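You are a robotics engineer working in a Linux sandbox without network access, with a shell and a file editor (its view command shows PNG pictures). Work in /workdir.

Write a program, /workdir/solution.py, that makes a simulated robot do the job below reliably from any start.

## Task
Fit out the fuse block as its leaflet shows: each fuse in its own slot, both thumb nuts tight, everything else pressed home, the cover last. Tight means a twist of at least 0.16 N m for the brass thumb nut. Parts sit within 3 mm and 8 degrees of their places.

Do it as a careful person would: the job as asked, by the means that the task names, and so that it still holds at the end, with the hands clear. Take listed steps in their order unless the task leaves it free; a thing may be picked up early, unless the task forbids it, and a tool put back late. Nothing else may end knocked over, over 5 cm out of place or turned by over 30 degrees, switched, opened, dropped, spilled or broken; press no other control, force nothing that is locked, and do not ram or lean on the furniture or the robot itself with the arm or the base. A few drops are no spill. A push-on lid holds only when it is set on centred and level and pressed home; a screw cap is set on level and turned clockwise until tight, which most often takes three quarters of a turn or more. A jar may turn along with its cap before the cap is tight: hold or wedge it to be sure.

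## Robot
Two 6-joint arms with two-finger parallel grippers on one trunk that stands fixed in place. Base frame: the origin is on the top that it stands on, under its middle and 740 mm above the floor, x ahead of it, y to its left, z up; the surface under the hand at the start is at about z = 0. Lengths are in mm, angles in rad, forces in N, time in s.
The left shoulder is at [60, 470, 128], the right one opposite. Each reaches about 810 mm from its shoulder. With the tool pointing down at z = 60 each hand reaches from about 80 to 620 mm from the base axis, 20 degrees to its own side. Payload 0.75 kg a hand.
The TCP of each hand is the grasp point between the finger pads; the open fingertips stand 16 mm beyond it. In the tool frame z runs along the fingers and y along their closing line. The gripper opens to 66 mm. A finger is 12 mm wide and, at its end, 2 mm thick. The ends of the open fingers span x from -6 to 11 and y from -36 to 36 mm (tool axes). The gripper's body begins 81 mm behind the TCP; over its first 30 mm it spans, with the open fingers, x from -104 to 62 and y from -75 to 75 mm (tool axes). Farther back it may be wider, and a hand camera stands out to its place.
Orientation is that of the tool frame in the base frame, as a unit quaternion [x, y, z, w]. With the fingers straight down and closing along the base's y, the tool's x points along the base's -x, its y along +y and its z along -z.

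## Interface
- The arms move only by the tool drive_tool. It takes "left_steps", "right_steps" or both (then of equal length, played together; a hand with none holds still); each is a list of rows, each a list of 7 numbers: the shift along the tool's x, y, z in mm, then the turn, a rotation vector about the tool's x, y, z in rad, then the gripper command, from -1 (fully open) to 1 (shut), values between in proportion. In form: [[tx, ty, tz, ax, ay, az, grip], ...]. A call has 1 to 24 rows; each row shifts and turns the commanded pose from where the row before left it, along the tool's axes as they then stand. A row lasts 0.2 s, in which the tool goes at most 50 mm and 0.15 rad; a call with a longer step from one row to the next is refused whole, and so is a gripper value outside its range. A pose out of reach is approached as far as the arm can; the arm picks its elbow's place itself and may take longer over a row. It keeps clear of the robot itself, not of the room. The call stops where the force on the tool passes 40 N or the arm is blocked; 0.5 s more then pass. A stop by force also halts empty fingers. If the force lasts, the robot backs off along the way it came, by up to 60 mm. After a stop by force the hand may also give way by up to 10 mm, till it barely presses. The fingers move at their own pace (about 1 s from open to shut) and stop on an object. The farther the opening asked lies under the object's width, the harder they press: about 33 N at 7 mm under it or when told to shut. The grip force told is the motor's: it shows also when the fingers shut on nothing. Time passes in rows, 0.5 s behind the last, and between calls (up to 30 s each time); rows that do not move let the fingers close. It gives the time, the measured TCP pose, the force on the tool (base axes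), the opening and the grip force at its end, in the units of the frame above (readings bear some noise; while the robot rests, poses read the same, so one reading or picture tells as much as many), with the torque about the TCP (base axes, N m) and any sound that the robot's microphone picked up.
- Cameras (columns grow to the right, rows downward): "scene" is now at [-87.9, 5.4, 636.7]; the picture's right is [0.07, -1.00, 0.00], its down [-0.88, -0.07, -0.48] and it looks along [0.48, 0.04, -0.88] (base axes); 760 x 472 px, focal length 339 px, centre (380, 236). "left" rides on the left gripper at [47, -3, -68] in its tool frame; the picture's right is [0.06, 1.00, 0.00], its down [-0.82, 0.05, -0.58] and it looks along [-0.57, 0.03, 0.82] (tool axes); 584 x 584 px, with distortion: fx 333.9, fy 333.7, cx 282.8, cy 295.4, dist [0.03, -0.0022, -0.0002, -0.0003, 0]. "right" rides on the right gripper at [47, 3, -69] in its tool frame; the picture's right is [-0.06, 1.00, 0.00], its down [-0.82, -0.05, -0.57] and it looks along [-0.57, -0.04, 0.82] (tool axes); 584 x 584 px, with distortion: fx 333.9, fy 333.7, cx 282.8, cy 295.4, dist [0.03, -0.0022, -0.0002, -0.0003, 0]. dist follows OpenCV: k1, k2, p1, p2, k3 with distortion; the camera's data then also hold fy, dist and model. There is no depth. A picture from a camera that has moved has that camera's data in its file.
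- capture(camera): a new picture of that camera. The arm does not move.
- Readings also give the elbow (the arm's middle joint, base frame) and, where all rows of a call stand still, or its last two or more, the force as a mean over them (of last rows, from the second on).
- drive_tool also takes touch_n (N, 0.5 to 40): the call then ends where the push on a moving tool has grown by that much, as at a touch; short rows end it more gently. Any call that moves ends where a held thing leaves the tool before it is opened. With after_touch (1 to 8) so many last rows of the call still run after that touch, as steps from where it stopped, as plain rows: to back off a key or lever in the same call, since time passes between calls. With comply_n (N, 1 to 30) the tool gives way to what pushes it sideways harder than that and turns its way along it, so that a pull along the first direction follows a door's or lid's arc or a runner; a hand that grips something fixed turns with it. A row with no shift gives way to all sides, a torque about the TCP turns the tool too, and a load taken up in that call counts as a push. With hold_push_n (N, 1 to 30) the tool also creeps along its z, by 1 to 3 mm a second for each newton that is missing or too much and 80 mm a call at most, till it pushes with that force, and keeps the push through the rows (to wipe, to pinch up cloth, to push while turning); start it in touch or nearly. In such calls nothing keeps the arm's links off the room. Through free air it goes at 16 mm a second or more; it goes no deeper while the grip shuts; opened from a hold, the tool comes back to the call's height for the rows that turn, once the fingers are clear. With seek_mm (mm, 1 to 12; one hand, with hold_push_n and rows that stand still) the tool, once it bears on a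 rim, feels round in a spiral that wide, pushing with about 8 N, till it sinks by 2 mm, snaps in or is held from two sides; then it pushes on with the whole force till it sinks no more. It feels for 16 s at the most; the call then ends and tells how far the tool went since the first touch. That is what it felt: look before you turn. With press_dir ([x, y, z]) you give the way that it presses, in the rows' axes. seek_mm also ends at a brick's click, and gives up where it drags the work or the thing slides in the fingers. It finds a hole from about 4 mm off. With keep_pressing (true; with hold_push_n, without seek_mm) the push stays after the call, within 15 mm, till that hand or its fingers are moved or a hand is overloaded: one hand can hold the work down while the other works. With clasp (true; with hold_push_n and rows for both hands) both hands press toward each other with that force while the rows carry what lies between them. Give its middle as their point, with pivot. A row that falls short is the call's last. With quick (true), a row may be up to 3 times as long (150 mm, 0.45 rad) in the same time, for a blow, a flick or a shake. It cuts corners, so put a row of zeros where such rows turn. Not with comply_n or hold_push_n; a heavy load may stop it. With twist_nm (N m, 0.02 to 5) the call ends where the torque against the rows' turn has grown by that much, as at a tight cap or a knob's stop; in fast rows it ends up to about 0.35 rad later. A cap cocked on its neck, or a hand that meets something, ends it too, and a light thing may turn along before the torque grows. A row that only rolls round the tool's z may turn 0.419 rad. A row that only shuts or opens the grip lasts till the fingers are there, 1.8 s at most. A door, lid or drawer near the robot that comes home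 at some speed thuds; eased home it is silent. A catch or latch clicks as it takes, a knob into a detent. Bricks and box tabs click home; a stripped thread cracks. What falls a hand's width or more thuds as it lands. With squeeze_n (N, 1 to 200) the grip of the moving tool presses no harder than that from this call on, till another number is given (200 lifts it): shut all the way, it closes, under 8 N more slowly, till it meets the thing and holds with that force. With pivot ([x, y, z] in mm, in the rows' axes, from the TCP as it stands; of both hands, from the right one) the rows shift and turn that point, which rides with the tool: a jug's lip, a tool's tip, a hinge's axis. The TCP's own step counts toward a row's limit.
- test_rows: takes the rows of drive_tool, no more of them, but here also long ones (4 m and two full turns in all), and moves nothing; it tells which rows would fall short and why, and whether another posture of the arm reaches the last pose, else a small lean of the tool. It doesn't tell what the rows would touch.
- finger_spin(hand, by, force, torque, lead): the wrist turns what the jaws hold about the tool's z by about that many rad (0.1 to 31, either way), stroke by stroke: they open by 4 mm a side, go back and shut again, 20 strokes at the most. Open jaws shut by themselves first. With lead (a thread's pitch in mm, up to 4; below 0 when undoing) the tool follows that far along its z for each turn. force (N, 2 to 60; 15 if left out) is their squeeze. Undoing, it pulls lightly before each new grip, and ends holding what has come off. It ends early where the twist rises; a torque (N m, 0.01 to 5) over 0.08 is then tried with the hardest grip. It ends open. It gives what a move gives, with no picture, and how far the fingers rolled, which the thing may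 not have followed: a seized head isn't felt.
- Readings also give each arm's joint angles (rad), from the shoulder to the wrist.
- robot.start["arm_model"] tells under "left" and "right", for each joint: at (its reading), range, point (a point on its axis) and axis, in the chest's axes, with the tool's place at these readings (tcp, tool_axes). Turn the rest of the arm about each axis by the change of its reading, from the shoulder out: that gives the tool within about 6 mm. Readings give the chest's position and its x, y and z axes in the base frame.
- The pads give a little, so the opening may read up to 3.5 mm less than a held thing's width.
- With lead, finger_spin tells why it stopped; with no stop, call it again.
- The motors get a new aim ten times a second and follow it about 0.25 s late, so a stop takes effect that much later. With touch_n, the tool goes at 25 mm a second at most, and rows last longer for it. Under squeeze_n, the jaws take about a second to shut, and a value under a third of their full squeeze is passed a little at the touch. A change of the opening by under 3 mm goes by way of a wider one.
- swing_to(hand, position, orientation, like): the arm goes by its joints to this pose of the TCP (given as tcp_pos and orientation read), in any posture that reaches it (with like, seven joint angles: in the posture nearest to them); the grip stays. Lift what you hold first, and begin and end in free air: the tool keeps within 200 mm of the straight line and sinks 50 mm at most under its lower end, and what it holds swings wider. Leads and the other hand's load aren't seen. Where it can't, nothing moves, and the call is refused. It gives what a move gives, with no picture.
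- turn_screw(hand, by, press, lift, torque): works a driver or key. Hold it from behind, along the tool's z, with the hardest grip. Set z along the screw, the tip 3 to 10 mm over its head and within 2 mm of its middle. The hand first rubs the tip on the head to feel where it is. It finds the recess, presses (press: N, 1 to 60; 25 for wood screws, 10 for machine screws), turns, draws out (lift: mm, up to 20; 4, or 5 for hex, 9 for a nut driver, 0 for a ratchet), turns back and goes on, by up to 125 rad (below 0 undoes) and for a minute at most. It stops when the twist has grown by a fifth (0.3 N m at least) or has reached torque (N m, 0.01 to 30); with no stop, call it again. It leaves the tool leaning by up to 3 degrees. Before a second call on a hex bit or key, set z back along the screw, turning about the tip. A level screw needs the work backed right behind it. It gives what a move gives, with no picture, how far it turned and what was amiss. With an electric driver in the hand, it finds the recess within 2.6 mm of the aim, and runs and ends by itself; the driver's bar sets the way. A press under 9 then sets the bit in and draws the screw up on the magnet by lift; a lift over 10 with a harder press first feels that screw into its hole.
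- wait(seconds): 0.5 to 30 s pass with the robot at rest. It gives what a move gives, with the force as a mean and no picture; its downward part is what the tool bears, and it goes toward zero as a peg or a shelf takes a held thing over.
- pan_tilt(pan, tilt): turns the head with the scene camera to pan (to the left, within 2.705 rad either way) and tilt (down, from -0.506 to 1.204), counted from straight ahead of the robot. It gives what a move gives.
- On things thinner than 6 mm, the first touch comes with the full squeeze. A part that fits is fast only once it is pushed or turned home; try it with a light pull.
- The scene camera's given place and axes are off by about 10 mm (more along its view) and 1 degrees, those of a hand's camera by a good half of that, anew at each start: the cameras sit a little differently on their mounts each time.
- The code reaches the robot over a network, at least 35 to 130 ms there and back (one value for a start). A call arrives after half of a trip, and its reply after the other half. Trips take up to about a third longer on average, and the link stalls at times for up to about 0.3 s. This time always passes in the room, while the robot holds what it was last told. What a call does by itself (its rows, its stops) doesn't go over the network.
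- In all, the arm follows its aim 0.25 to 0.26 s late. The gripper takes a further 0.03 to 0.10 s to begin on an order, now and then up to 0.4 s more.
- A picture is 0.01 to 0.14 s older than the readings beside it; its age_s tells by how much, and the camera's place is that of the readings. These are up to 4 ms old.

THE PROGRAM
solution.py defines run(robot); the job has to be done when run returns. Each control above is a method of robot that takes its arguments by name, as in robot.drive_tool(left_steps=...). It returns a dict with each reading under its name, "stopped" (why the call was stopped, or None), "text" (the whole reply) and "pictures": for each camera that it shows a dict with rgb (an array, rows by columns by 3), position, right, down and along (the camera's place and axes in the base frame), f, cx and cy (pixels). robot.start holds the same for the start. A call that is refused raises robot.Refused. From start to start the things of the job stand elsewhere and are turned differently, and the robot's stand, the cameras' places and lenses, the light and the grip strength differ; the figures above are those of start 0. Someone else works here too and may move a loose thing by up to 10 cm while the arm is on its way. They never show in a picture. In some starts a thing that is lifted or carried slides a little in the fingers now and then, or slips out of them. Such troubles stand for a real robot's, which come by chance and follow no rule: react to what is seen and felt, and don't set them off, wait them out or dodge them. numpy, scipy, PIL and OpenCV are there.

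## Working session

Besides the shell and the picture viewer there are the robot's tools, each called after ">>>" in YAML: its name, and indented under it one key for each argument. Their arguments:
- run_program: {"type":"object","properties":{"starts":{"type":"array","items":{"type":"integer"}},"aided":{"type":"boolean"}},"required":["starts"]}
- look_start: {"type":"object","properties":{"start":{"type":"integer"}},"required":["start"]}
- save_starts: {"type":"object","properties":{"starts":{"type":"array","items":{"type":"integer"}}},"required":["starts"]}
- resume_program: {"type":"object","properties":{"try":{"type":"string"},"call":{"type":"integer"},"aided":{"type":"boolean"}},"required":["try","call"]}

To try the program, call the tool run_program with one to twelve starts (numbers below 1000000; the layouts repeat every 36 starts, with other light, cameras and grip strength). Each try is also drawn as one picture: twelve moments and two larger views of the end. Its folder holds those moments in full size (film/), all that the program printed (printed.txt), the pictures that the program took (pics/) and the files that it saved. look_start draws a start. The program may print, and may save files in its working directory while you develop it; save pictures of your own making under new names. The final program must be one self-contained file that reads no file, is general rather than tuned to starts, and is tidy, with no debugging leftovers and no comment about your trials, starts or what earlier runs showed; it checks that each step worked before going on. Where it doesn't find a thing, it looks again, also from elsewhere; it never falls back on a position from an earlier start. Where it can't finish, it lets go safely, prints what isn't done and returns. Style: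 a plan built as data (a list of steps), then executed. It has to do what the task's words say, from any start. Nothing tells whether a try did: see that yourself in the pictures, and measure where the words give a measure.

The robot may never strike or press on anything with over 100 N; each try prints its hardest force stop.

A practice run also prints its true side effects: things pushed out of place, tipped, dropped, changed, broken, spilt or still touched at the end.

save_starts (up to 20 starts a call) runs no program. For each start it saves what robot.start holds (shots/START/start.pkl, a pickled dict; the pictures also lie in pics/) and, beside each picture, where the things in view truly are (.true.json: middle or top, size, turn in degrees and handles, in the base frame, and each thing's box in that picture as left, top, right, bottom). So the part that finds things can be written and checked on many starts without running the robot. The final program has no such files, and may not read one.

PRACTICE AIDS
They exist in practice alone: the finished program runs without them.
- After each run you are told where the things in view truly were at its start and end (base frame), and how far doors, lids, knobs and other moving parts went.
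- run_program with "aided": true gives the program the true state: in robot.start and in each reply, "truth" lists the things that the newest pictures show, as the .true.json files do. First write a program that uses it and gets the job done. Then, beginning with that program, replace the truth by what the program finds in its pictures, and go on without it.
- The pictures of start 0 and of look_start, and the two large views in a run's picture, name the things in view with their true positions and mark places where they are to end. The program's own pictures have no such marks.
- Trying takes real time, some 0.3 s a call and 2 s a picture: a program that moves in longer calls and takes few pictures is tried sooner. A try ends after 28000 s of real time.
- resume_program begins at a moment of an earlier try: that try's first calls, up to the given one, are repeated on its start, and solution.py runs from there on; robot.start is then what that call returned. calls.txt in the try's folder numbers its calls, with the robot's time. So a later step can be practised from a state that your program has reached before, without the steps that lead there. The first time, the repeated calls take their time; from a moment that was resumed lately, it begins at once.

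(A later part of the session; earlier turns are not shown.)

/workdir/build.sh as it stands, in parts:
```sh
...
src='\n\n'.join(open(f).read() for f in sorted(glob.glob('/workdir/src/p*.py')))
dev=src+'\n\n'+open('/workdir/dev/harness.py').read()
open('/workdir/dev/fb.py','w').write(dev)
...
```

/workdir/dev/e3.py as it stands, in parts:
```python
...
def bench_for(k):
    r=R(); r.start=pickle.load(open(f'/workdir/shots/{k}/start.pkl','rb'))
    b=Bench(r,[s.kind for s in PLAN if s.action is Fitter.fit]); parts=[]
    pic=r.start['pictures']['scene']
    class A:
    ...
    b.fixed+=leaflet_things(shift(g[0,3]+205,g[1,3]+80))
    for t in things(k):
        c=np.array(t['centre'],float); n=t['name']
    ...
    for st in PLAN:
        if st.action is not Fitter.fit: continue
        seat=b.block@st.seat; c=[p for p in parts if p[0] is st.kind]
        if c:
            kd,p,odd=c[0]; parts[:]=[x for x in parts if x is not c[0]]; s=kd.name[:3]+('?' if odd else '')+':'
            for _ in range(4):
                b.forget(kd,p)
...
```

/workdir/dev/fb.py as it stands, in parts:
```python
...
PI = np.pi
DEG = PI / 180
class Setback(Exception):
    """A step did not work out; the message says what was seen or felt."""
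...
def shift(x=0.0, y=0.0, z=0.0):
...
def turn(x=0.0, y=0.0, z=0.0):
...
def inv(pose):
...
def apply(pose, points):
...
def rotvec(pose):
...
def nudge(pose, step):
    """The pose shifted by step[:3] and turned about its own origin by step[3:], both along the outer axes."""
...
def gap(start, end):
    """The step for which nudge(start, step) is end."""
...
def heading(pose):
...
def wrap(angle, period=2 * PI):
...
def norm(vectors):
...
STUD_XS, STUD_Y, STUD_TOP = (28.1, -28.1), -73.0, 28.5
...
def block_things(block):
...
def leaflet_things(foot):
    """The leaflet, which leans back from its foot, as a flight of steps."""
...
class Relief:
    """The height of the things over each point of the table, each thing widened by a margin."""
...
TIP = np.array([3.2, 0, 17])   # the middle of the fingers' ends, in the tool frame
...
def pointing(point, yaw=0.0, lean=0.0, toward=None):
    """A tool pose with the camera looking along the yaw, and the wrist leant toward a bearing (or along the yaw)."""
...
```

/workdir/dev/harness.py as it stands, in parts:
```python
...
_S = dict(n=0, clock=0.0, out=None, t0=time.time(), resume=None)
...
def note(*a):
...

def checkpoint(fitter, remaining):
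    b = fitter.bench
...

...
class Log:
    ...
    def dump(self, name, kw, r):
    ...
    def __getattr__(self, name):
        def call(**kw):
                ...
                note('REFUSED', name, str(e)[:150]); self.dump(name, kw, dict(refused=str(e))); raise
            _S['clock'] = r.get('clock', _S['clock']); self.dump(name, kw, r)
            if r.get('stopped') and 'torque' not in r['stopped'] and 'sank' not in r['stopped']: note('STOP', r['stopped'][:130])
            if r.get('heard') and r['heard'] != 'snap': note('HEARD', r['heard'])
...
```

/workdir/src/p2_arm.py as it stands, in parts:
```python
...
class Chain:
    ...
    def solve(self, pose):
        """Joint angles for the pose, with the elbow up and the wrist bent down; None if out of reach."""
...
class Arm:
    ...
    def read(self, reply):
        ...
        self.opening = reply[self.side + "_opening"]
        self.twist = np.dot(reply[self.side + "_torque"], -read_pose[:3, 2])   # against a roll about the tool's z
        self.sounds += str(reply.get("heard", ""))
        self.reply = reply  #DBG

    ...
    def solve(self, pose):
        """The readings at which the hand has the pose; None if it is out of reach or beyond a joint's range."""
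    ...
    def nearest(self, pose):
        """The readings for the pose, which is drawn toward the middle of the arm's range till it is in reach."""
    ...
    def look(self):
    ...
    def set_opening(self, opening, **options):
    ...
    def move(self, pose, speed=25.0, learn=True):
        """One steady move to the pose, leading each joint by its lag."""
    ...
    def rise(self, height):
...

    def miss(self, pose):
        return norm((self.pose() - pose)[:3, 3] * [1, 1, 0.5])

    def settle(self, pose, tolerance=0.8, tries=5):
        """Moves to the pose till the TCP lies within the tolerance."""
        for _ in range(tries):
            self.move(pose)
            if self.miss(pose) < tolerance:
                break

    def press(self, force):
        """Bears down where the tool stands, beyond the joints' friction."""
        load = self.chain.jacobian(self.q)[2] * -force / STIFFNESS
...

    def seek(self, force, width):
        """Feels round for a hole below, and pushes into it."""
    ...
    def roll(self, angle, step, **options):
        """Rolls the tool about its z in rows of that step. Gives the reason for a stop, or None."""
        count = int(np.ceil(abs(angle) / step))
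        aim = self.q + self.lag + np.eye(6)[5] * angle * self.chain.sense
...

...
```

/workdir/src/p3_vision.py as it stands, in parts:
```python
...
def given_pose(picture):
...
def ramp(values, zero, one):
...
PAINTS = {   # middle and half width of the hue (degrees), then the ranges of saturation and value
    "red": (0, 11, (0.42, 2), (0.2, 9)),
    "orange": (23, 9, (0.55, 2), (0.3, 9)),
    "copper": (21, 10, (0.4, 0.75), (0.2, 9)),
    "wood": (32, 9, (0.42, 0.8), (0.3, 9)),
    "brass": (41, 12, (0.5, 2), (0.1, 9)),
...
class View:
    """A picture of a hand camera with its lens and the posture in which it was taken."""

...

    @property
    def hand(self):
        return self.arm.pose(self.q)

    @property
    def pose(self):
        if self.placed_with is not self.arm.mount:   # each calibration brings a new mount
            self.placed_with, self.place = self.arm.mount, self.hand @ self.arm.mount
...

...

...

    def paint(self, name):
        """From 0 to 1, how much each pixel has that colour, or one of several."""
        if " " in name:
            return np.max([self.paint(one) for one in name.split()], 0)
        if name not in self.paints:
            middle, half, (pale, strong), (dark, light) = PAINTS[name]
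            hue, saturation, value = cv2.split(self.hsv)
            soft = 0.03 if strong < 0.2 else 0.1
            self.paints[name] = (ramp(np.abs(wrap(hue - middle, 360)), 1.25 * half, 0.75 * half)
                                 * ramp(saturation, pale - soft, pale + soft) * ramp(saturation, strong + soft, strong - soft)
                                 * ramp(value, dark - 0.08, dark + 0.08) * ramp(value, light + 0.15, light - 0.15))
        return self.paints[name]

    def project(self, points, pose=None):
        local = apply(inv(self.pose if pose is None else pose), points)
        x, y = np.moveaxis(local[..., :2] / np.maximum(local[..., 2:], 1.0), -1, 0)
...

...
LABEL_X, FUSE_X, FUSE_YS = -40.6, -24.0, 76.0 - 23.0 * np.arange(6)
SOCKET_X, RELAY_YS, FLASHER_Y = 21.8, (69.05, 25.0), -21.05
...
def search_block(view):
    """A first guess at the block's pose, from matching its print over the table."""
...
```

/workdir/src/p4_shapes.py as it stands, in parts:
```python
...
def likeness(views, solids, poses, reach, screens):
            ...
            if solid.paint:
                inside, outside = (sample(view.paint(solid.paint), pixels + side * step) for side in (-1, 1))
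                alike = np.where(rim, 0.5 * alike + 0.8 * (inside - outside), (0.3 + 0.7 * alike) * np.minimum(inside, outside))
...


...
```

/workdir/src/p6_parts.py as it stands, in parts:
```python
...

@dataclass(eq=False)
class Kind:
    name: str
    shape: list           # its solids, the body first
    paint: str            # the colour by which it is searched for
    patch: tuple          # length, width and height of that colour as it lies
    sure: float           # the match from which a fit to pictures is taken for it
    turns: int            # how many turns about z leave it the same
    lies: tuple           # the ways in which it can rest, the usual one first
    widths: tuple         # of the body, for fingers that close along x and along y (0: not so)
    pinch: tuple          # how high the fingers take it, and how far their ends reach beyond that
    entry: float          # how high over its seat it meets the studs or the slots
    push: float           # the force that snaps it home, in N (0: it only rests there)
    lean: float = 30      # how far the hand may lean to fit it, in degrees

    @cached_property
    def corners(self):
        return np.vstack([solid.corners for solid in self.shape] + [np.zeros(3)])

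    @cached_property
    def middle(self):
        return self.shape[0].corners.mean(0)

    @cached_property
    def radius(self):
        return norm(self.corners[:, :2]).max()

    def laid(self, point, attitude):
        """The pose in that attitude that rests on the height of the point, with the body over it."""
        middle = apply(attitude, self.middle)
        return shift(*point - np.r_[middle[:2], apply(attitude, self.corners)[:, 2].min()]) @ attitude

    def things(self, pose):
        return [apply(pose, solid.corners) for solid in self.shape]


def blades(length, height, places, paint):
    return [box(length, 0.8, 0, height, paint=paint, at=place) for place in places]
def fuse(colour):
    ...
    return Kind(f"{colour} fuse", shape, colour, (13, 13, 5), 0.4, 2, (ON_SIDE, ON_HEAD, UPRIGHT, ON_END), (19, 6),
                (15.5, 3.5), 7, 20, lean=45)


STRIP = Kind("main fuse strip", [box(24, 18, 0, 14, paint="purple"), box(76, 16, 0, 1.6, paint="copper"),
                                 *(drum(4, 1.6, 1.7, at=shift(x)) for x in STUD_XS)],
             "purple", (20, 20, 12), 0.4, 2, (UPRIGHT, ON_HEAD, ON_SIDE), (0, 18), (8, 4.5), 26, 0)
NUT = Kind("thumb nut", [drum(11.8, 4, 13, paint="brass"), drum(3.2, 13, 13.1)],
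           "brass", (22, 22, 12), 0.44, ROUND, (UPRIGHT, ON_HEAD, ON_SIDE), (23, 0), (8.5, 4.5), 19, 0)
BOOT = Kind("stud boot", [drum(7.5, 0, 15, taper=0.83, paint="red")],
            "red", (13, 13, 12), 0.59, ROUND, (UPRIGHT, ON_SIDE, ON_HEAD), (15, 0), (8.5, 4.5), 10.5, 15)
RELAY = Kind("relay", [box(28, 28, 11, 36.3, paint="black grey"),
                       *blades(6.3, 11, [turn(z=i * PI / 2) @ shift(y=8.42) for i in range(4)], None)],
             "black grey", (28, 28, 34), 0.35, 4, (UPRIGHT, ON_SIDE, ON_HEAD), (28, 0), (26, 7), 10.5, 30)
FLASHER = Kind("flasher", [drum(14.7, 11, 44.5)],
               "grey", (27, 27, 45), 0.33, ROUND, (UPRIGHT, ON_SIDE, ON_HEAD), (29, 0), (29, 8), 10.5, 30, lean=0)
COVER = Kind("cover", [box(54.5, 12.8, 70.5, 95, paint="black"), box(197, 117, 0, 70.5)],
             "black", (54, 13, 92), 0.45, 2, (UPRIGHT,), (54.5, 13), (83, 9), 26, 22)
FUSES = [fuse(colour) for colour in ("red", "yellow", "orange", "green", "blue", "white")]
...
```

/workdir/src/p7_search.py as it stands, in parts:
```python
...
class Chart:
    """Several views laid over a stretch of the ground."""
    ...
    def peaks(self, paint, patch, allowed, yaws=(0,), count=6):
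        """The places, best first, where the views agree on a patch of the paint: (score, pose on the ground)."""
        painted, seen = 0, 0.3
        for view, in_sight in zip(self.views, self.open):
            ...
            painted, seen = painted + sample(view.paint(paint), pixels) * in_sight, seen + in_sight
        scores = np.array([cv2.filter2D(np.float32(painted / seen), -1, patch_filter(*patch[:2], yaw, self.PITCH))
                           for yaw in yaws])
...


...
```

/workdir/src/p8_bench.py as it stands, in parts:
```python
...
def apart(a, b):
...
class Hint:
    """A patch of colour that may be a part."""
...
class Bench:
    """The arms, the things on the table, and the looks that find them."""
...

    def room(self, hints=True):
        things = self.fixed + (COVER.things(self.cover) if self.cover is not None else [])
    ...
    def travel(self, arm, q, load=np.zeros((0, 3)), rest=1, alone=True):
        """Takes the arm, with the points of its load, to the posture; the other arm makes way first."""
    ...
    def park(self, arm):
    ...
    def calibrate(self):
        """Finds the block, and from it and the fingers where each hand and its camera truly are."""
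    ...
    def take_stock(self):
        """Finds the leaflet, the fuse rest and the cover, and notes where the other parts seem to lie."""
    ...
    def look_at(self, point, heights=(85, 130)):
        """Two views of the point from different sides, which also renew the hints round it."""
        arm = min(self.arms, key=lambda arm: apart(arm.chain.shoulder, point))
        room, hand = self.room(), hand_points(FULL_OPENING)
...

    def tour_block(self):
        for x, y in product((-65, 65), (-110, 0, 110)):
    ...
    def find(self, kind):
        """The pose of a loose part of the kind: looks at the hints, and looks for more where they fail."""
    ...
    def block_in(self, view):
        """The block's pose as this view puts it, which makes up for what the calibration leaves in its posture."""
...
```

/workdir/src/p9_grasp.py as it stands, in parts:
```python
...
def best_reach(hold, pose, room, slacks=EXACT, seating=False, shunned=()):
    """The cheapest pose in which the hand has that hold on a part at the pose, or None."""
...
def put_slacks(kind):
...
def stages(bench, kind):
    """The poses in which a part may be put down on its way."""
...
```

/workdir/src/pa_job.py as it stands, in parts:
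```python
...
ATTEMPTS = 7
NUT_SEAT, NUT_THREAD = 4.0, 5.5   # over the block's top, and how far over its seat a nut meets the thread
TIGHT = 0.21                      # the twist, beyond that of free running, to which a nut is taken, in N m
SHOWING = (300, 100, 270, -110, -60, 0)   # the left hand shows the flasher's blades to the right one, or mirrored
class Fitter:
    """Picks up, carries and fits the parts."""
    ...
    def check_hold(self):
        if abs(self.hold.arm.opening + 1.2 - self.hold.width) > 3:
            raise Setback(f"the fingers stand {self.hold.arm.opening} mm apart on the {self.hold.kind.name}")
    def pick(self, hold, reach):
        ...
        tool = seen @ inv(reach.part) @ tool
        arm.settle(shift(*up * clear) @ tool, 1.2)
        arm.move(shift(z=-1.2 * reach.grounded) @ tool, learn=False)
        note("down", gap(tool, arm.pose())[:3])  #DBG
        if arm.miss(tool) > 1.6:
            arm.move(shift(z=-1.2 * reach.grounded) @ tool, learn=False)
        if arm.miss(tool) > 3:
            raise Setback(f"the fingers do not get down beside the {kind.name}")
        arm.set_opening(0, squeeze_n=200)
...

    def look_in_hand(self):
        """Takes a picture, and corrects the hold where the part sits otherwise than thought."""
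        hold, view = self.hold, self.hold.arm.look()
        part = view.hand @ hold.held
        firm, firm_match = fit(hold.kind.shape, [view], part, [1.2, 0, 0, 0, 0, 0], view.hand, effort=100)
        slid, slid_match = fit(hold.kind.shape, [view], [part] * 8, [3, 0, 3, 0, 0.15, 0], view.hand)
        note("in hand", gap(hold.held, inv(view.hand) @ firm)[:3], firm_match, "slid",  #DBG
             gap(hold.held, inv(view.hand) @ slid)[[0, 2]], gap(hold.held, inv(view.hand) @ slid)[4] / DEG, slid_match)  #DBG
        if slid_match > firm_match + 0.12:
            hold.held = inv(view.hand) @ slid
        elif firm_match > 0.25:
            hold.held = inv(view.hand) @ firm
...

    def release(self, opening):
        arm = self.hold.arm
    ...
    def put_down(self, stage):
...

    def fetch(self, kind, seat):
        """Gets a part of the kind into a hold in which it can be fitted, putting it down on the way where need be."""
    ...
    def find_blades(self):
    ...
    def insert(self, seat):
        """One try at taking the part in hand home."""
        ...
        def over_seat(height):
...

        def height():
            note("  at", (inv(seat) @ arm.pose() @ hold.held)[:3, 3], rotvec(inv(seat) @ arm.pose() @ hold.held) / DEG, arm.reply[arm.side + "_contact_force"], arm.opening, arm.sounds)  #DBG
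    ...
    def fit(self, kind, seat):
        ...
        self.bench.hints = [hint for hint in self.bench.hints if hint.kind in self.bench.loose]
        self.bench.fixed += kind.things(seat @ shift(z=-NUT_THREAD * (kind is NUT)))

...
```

View /workdir/view/a.png

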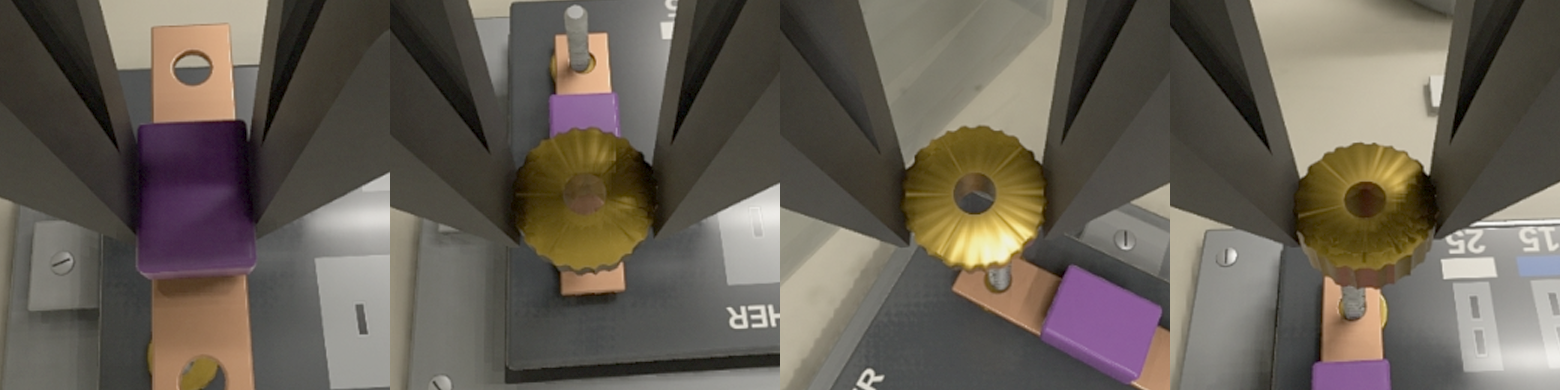

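```bash
cd /workdir; cat > dev/sub.py <<'E'
def sub(f,a,b):
    f='/workdir/src/'+f; s=open(f).read(); assert s.count(a)==1,(f,s.count(a),a); open(f,'w').write(s.replace(a,b))
def between(f,a,b,new):
    f='/workdir/src/'+f; s=open(f).read(); i=s.index(a); j=s.index(b,i) if b else len(s); open(f,'w').write(s[:i]+new+s[j:])
E
cd dev; python3 - <<'E'
from sub import *
# paints as bytes
between('p3_vision.py','    def paint(self, name):','    def project(','''    def paint(self, name):
        """From 0 to 255, how much each pixel has that colour, or one of several."""
        if name not in self.paints and " " in name:
            self.paints[name] = np.max([self.paint(one) for one in name.split()], 0)
        if name not in self.paints:
            middle, half, (pale, strong), (dark, light) = PAINTS[name]
            hue, saturation, value = cv2.split(self.hsv)
            soft = 0.03 if strong < 0.2 else 0.1
            self.paints[name] = np.uint8(
                255 * ramp(np.abs(wrap(hue - middle, 360)), 1.25 * half, 0.75 * half)
                * ramp(saturation, pale - soft, pale + soft) * ramp(saturation, strong + soft, strong - soft)
                * ramp(value, dark - 0.08, dark + 0.08) * ramp(value, light + 0.15, light - 0.15))
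        return self.paints[name]

''')
sub('p4_shapes.py','pixels + side * step) for side','pixels + side * step) / 255 for side')
sub('p7_search.py','np.float32(painted / seen)','np.float32(painted / seen / 255)')
sub('p7_search.py','painted, seen = 0, 0.3','painted, seen = np.zeros(self.points.shape[:2]), 0.3')
between('p2_arm.py','    def miss(self','    def press(','''    def miss(self, pose):
        """How far the TCP lies from the pose, the height counting less."""
        return norm((self.pose() - pose)[:3, 3] * [1, 1, 0.3])

    def settle(self, pose, tolerance=1.1):
        """Moves to the pose, and again while the TCP lies beyond the tolerance."""
        for _ in range(3):
            self.move(pose)
            if self.miss(pose) < tolerance:
                break

''')
f='pa_job.py'
sub(f,'''        if arm.miss(tool) > 1.6:
            arm.move(shift(z=-1.2 * reach.grounded) @ tool, learn=False)
        if arm.miss(tool) > 3:
''','''        if (arm.pose() - tool)[2, 3] > 1.5:
            arm.move(shift(z=-1 - 1.2 * reach.grounded) @ tool, learn=False)
        if arm.miss(tool) > 3.5 or (arm.pose() - tool)[2, 3] > 3:
''')
sub(f,"arm.settle(shift(*up * clear) @ tool, 1.2)","arm.settle(shift(*up * clear) @ tool)")
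between(f,'    def look_in_hand','    def release','''    def look_in_hand(self):
        """Takes a picture, and corrects the hold along the fingers' width, where the grip does not centre the part."""
        hold, view = self.hold, self.hold.arm.look()
        seen, match = fit(hold.kind.shape, [view], view.hand @ hold.held, [2, 0, 0, 0, 0, 0], view.hand, effort=100)
        note("in hand", gap(hold.held, inv(view.hand) @ seen)[0], match)  #DBG
        note_truth(hold, view)  #DBG
        if match > 0.25:
            hold.held = inv(view.hand) @ seen
        return view

''')
between(f,'    def fetch(','        for _ in range(4):','''    def fetch(self, kind, pose, seat):
        """Gets the part into a hold in which it can be fitted, putting it down on the way where need be."""
        bench = self.bench
''')
between(f,'        def height():','@dataclass\nclass Step','''        def offset():
            return (arm.pose() @ hold.held - seat)[:3, 3]

        def at(tag): note("  ", tag, (inv(seat) @ arm.pose() @ hold.held)[:3, 3], rotvec(inv(seat) @ arm.pose() @ hold.held) / DEG, arm.reply[arm.side + "_contact_force"], arm.opening, arm.sounds)  #DBG
        note("insert", arm.side, reach.tool[:3, 2], reach.cost, arm.q)  #DBG
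        arm.sounds = ""
        arm.settle(over_seat(kind.entry + 4))
        at("over")  #DBG
        for height in np.linspace(kind.entry - kind.bite, 0, 2 + int(kind.entry / 8)):
            arm.move(over_seat(height), 12, learn=False)
            at(round(height))  #DBG
            if offset()[2] > height + 2 or kind.bite < 3:
                arm.seek(max(kind.push, 8), 4)
                at("seek")  #DBG
                if offset()[2] > height + 2:
                    break
            if offset()[2] < 2 or "snap" in arm.sounds:
                break
        entered = offset()[2] < kind.entry - 2
        for force in (kind.push, kind.push + 8):
            if entered and kind.push and "snap" not in arm.sounds:
                arm.press(force)
                at("press")  #DBG
        self.check_hold()
        if "snap" in arm.sounds if kind.push else offset()[2] < 2.5 and norm(offset()[:2]) < 3:
            self.release(reach.opening)
            return True
        if not entered and offset()[2] < kind.entry + 8:   # it stands on the rim, which tells how far it sticks out
            hold.held = inv(arm.pose()) @ shift(z=kind.entry - offset()[2]) @ arm.pose() @ hold.held
        arm.move(over_seat(kind.entry + 15), learn=False)
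        return False

    def recover(self, kind):
        """Lays down what is in hand, or notes where it was lost, and lifts the hands."""
        bench, hold = self.bench, self.hold
        bench.strays.add(kind)
        if hold and hold.sound:
            room = bench.room()
            options = [(reach.cost, i, stage) for i, stage in enumerate(stages(bench, kind))
                       if (reach := best_reach(hold, stage, room, put_slacks(kind)))]
            for _, _, stage in sorted(options)[:3]:
                with suppress(Setback):
                    self.put_down(stage)
                    break
        if self.hold:
            bench.hints.append(Hint(kind, 1, apply(hold.arm.pose(), TIP) * [1, 1, 0]))
            self.hold = None
        for arm in bench.arms:
            if arm.grip == 1:
                arm.set_opening(max(kind.widths) + 8)
            if arm.pose()[2, 3] < 130:
                with suppress(Setback):
                    arm.rise(40)

    def fit(self, kind, seat):
        """Takes a part of the kind from the table to its seat, and a nut on till it is tight."""
        bench, at_seat = self.bench, False
        for _ in range(ATTEMPTS):
            try:
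                pose = bench.look_at_seat(kind, seat) if at_seat else None
                if pose is None or kind.push or (pose - seat)[2, 3] > 3:
                    self.fetch(kind, bench.find(kind) if pose is None else pose, seat)
                    if kind is FLASHER:
                        self.find_blades()
                    if not any(self.insert(seat) for _ in range(3)):
                        raise Setback(f"the {kind.name} does not go home")
                if kind is NUT:
                    seat = seat @ shift(z=-NUT_THREAD)
                    self.tighten(seat)
                break
            except Setback as setback:
                print(f"Setback: {setback}.")
                note("SETBACK", setback)  #DBG
                at_seat = (not (self.hold and self.hold.sound)
                           and any(norm(apply(arm.pose(), TIP) - apply(seat, kind.middle)) < 35 for arm in bench.arms))
                self.recover(kind)
                if isinstance(setback, Lost):
                    raise
        else:
            raise Setback(f"the {kind.name} is not in after {ATTEMPTS} attempts")
        bench.loose.remove(kind)
        bench.hints = [hint for hint in bench.hints if hint.kind in bench.loose]
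        bench.fixed += kind.things(seat)

    def tighten(self, seat):
        """Runs the nut down in strokes that keep the fingers off the strip's body, then pulls it tight."""
        bench = self.bench
        middle = heading(bench.block) + PI * ((inv(bench.block) @ seat)[0, 3] > 0)

        def at(yaw, across=0.7):
            return pointing(seat[:3, 3] + [0, 0, 22], middle + yaw * DEG) @ shift(-across)

        def line_up(pose):
            for _ in range(3):
                x, y, z, _, _, roll = gap(np.eye(4), inv(pose) @ arm.pose())
                if abs(x) < 1.4 and abs(y) < 2 and -2.2 < z < 3.2 and abs(roll) < 4 * DEG:
                    break
                arm.settle(shift(z=18) @ pose)
                arm.move(pose, learn=False)

        def stroke(pose, squeeze, angle, step, twist):
            """Gives how far the hand turned till the twist stopped it, or None if it turned freely."""
            line_up(correction @ pose)
            arm.set_opening(0, squeeze_n=squeeze)
            if abs(arm.opening + 1 - NUT.widths[0]) > 3:
                raise Setback("the nut is not between the fingers")
            before = arm.q[5]
            stop = arm.roll(angle, step, twist_nm=twist)
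            turned = (arm.q[5] - before) * arm.chain.sense
            note("stroke", squeeze, turned / DEG, (inv(correction @ pose) @ arm.pose())[:3, 3], arm.opening, arm.reply[arm.side + "_torque"][2], bool(stop), arm.sounds)  #DBG
            arm.set_opening(30)
            arm.roll(-turned, 0.41)
            return turned if stop else None

        choices = [(arm, first) for first in range(45, -1, -5) for arm in bench.nearest_first(seat[:3, 3])
                   if all(arm.solve(at(yaw)) is not None for yaw in range(-45, first + 1, 5))]
        if not choices:
            raise Setback("no hand can turn the nut")
        arm, first = choices[0]
        arm.set_opening(30)
        bench.travel(arm, arm.nearest(shift(z=34) @ at(first)), rest=2)
        correction = bench.block_in(arm.look()) @ inv(bench.block)
        pulls = 0
        for _ in range(50):
            if pulls == 0 and stroke(at(first), 20, (first + 45) * DEG, 0.27, 0.1) is None:
                continue
            turned = stroke(at(min(first, 20), 2), 200, 0.6, 0.025, TIGHT)
            if pulls and turned is not None and turned < 12 * DEG:
                arm.rise(40)
                return
            pulls = 0 if turned is None else pulls + 1
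        raise Setback("the nut does not come tight")


''')
between(f,'@dataclass\nclass Step',None,'''@dataclass
class Step:
    kind: Kind
    seat: np.ndarray   # in the block's frame

    def __str__(self):
        return f"{self.kind.name} at ({self.seat[0, 3]:.0f}, {self.seat[1, 3]:.0f})"


PLAN = [
    Step(STRIP, shift(0, STUD_Y, 2.3)),
    *(Step(NUT, shift(x, STUD_Y, 4 + NUT_THREAD)) for x in STUD_XS),
    *(Step(BOOT, shift(x, STUD_Y, 18)) for x in STUD_XS),
    *(Step(kind, shift(FUSE_X, y, -7)) for kind, y in zip(FUSES[::-1], FUSE_YS[::-1])),
    *(Step(RELAY, shift(SOCKET_X, y, -10.5)) for y in RELAY_YS),
    Step(FLASHER, shift(SOCKET_X, FLASHER_Y, -10.5)),
    Step(COVER, shift(z=-26) @ turn(z=PI / 2)),
]


def run(robot):
    bench = Bench(robot, [step.kind for step in PLAN])
    fitter, remaining = Fitter(bench), list(PLAN)
    try:
        bench.calibrate()
        bench.take_stock()
        while remaining:
            checkpoint(fitter, remaining)  #DBG
            fitter.fit(remaining[0].kind, bench.block @ remaining[0].seat)
            remaining.pop(0)
        print("The block is fitted out.")
    except Setback as setback:
        print(f"Stopped: {setback}. Not fitted: {'; '.join(map(str, remaining))}.")
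    for arm in bench.arms:
        with suppress(Setback):
            bench.park(arm)
''')
sub(f,'''                    seat = seat @ shift(z=-NUT_THREAD)
                    self.tighten(seat)''','''                    self.tighten(seat @ shift(z=-NUT_THREAD))''')
sub(f,"bench.fixed += kind.things(seat)","bench.fixed += kind.things(seat @ shift(z=-NUT_THREAD * (kind is NUT)))")
sub(f,'''NUT_SEAT, NUT_THREAD = 4.0, 5.5   # over the block's top, and how far over its seat a nut meets the thread
TIGHT = 0.21                      # the twist, beyond that of free running, to which a nut is taken, in N m''','''NUT_THREAD = 5.5   # how far a nut runs on the thread
TIGHT = 0.21       # the twist to which it is taken, in N m''')
sub(f,'''        if abs(self.hold.arm.opening + 1.2 - self.hold.width) > 3:''','''        if not self.hold.sound:''')
sub('p9_grasp.py','''    @property
    def load(self):''','''    @property
    def sound(self):
        """Whether the fingers stand as far apart as the part is wide."""
        return abs(self.arm.opening + 1.2 - self.width) < 3

    @property
    def load(self):''')
sub('p2_arm.py','''        self.twist = np.dot(reply[self.side + "_torque"], -read_pose[:3, 2])   # against a roll about the tool's z
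''','')
sub('p2_arm.py','count = int(np.ceil(abs(angle) / step))','count = int(abs(angle) / step) + 1')
f='p8_bench.py'
sub(f,"arm = min(self.arms, key=lambda arm: apart(arm.chain.shoulder, point))","arm = self.nearest_first(point)[0]")
sub(f,'''    def room(self, hints=True):''','''    def nearest_first(self, point):
        return sorted(self.arms, key=lambda arm: apart(arm.chain.shoulder, point))

    def room(self, hints=True):''')
sub(f,'''    def tour_block(self):''','''    def look_at_seat(self, kind, seat):
        """The pose of a part that stands in or over the seat, or None."""
        views = self.look_at(apply(seat, kind.middle))
        starts = [shift(z=height) @ seat for height in np.linspace(-6, kind.entry, 12)]
        pose, match = fit(kind.shape, views, starts, [1, 1, 2, 0.05, 0.05, 0.03], screens=self.screens)
        note("at seat", (inv(seat) @ pose)[:3, 3], match)  #DBG
        return pose if match > kind.sure and apart(pose[:3, 3], seat[:3, 3]) < 3 else None

    def tour_block(self):''')
f='p6_parts.py'
sub(f,'''    push: float  ''','''    bite: float           # how far beyond that it is first sent
    push: float  ''')
sub(f,"(15.5, 3.5), 7, 20,","(15.5, 3.5), 7, 1.5, 20,"); sub(f,"(8, 4.5), 26, 0)","(8, 4.5), 26, 5, 0)"); sub(f,"(8.5, 4.5), 19, 0)","(8.5, 4.5), 19, 5, 0)")
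sub(f,"(8.5, 4.5), 10.5, 15)","(8.5, 4.5), 10.5, 5, 15)"); sub(f,"(26, 7), 10.5, 30)","(26, 7), 10.5, 1.5, 30)"); sub(f,"(29, 8), 10.5, 30,","(29, 8), 10.5, 1.5, 30,"); sub(f,"(83, 9), 26, 22)","(83, 9), 26, 5, 22)")
s=open('harness.py').read()
s=s.replace("def checkpoint(","""def note_truth(hold, view):
    mid = apply(view.hand @ hold.held, (hold.kind.corners.min(0) + hold.kind.corners.max(0)) / 2)
    ts = [t for t in _S.get('truth') or [] if norm(np.array(t['centre']) - mid) < 25]
    for t in ts[:1]: note('   truth', t['name'], np.array(t['centre']) - mid, t['tilt'], t['yaw'])

def checkpoint(""",1).replace("self.dump(name, kw, r)\n","self.dump(name, kw, r); _S['truth'] = r.get('truth')\n",1)
open('harness.py','w').write(s)
s=open('e3.py').read()
s=s.replace("[s.kind for s in PLAN if s.action is Fitter.fit]","[s.kind for s in PLAN]").replace("        if st.action is not Fitter.fit: continue\n","")
a=s.index("    pic=r.start"); b=s.index("    for t in things(k)")
s=s[:a]+"""    B,F=pickle.load(open('/workdir/dev/places.pkl','rb'))[k]
    b.calibration.block=B; b.fixed+=block_things(B)+leaflet_things(F)
"""+s[b:]
open('e3.py','w').write(s)
E
cd ..; ./build.sh dev; cd dev; cat > e4.py <<'E'
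from off import *
import json
from scipy.optimize import least_squares
out={}
for k in range(36):
    st=pickle.load(open(f'/workdir/shots/{k}/start.pkl','rb')); pic=st['pictures']['scene']
    class A:
        opening=66; mount=given_pose(pic)
        def pose(self,q): return np.eye(4)
    a=A(); v=View(pic,a,None)
    ts=[t for t in json.load(open(f'/workdir/shots/{k}/pics/000_scene.true.json'))['things'] if 'box' in t and max(t['size'])<50]
    X=np.array([t['centre'] for t in ts],float); U=np.array([[(t['box'][0]+t['box'][2])/2,(t['box'][1]+t['box'][3])/2] for t in ts])-0.5
    r=least_squares(lambda s:np.r_[(v.project(X,nudge(a.mount,s))-U).ravel(),s/[30,30,30,.05,.05,.05]],np.zeros(6),loss='soft_l1')
    a.mount=nudge(a.mount,r.x); v=View(pic,a,None); v.fingers=np.zeros(v.rgb.shape[:2],bool); a.table_colour=np.median(v.rgb[250:420,250:520].reshape(-1,3),0).astype(np.float32)
    g=search_block(v); e=v.pose[:3,3]; p=e+(g[:3,3]-e)*(40-e[2])/(g[2,3]-e[2]); B=shift(*p)
    ch=Chart([v],Relief([]),(300,-400),(700,560)); ch.open=[np.ones(ch.points.shape[:2],bool)]
    sc,F=ch.peaks('paper',(12,420,6),(ch.points[...,0]>p[0]+90)&(ch.points[...,0]<600),np.arange(-6,7,1.5)*DEG,1)[0]
    out[k]=B,F@shift(-10); print(k,p[:2].round(),F[:2,3],round(sc,2),end=' | ')
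pickle.dump(out,open('places.pkl','wb'))
E
timeout 300 python3 e4.py
```

```text
0 [245.   4.] [496. 154.] 0.38 | 1 [294. -46.] [516. 154.] 0.49 | 2 [295. -46.] [496. -30.] 0.15 | 3 [195.  55.] [434. 124.] 0.5 | 4 [294.  55.] [514. 220.] 0.47 | 5 [295. -44.] [510.  50.] 0.31 | 6 [295.  55.] [546. 136.] 0.38 | 7 [245. -96.] [494. -14.] 0.33 | 8 [194. -95.] [432.  24.] 0.44 | 9 [293. -47.] [534. 128.] 0.37 | 10 [295. -44.] [596.  22.] 0.19 | 11 [244. -94.] [466. -66.] 0.43 | 12 [294.  57.] [504. 170.] 0.26 | 13 [294. -44.] [534.  76.] 0.18 | 14 [296.  56.] [518. 116.] 0.45 | 15 [294. -44.] [528.  88.] 0.22 | 16 [244. -95.] [500. -14.] 0.42 | 17 [244. -95.] [498. -14.] 0.26 | 18 [295.  55.] [514. 250.] 0.41 | 19 [294.   7.] [522.  64.] 0.41 | 20 [294. -44.] [542.  20.] 0.33 | 21 [245. 106.] [480. 164.] 0.13 | 22 [295.  55.] [394. 538.] 0.3 | 23 [294.  56.] [534. 158.] 0.26 | 24 [245. -95.] [466.  78.] 0.4 | 25 [295. -45.] [520.  10.] 0.43 | 26 [295. -46.] [532.  52.] 0.5 | 27 [294.   5.] [546.  46.] 0.32 | 28 [294.  54.] [532. 190.] 0.35 | 29 [295. -45.] [544.  64.] 0.34 | 30 [294. -46.] [522.  30.] 0.28 | 31 [294. -45.] [534.   0.] 0.32 | 32 [296. -95.] [514.  20.] 0.49 | 33 [295. -44.] [542.  72.] 0.37 | 34 [245.   5.] [426. 158.] 0.45 | 35 [294. -45.] [500. 114.] 0.5 | 
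```

```bash
cd /workdir; ls; ls src dev; wc -l src/*; cat build.sh
```

```text
build.sh
dev
mont.py
pics
runs
shots
solution.py
src
src_old
start0
view
dev:
__pycache__
a1.py
a10.py
a11.py
a2.py
a3.py
a4.py
a5.py
a6.py
a7.py
a8.py
a9.py
b1.py
b2.py
b3.py
b4.py
b5.py
b6.py
b7.py
b8.py
blk.py
c1.py
c2.py
c3.py
c4.py
c5.py
c6.py
c7.py
d1.py
d2.py
d3.py
d4.py
d5.py
d6.py
e1.py
e2.py
e3.py
e4.py
ex.py
fb.py
fb_old.py
final.py
harness.py
layouts.py
lib.py
mounts.pkl
obs.pkl
obs2.pkl
off.py
places.pkl
plot.py
rep.py
sub.py
t1.py
t2.py
t3.py
t4.py

src:
p1_base.py
p2_arm.py
p3_vision.py
p4_shapes.py
p5_room.py
p6_parts.py
p7_search.py
p8_bench.py
p9_grasp.py
pa_job.py
   86 src/p1_base.py
  214 src/p2_arm.py
  306 src/p3_vision.py
  121 src/p4_shapes.py
  130 src/p5_room.py
   69 src/p6_parts.py
   70 src/p7_search.py
  248 src/p8_bench.py
  115 src/p9_grasp.py
  310 src/pa_job.py
 1669 total
#!/bin/bash
# build.sh        -> dev/fb.py only;  build.sh dev -> also solution.py with harness;  build.sh final -> tidy solution.py
cd /workdir; python3 - "$1" <<'PY'
import glob,sys
src='\n\n'.join(open(f).read() for f in sorted(glob.glob('/workdir/src/p*.py')))
dev=src+'\n\n'+open('/workdir/dev/harness.py').read()
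open('/workdir/dev/fb.py','w').write(dev)
final=''.join(l for l in src.splitlines(True) if '#DBG' not in l)
open('/workdir/dev/final.py','w').write(final)
compile(dev,'dev','exec'); compile(final,'final','exec')
if sys.argv[1]=='dev': open('/workdir/solution.py','w').write(dev)
if sys.argv[1]=='final': open('/workdir/solution.py','w').write(final)
PY
```

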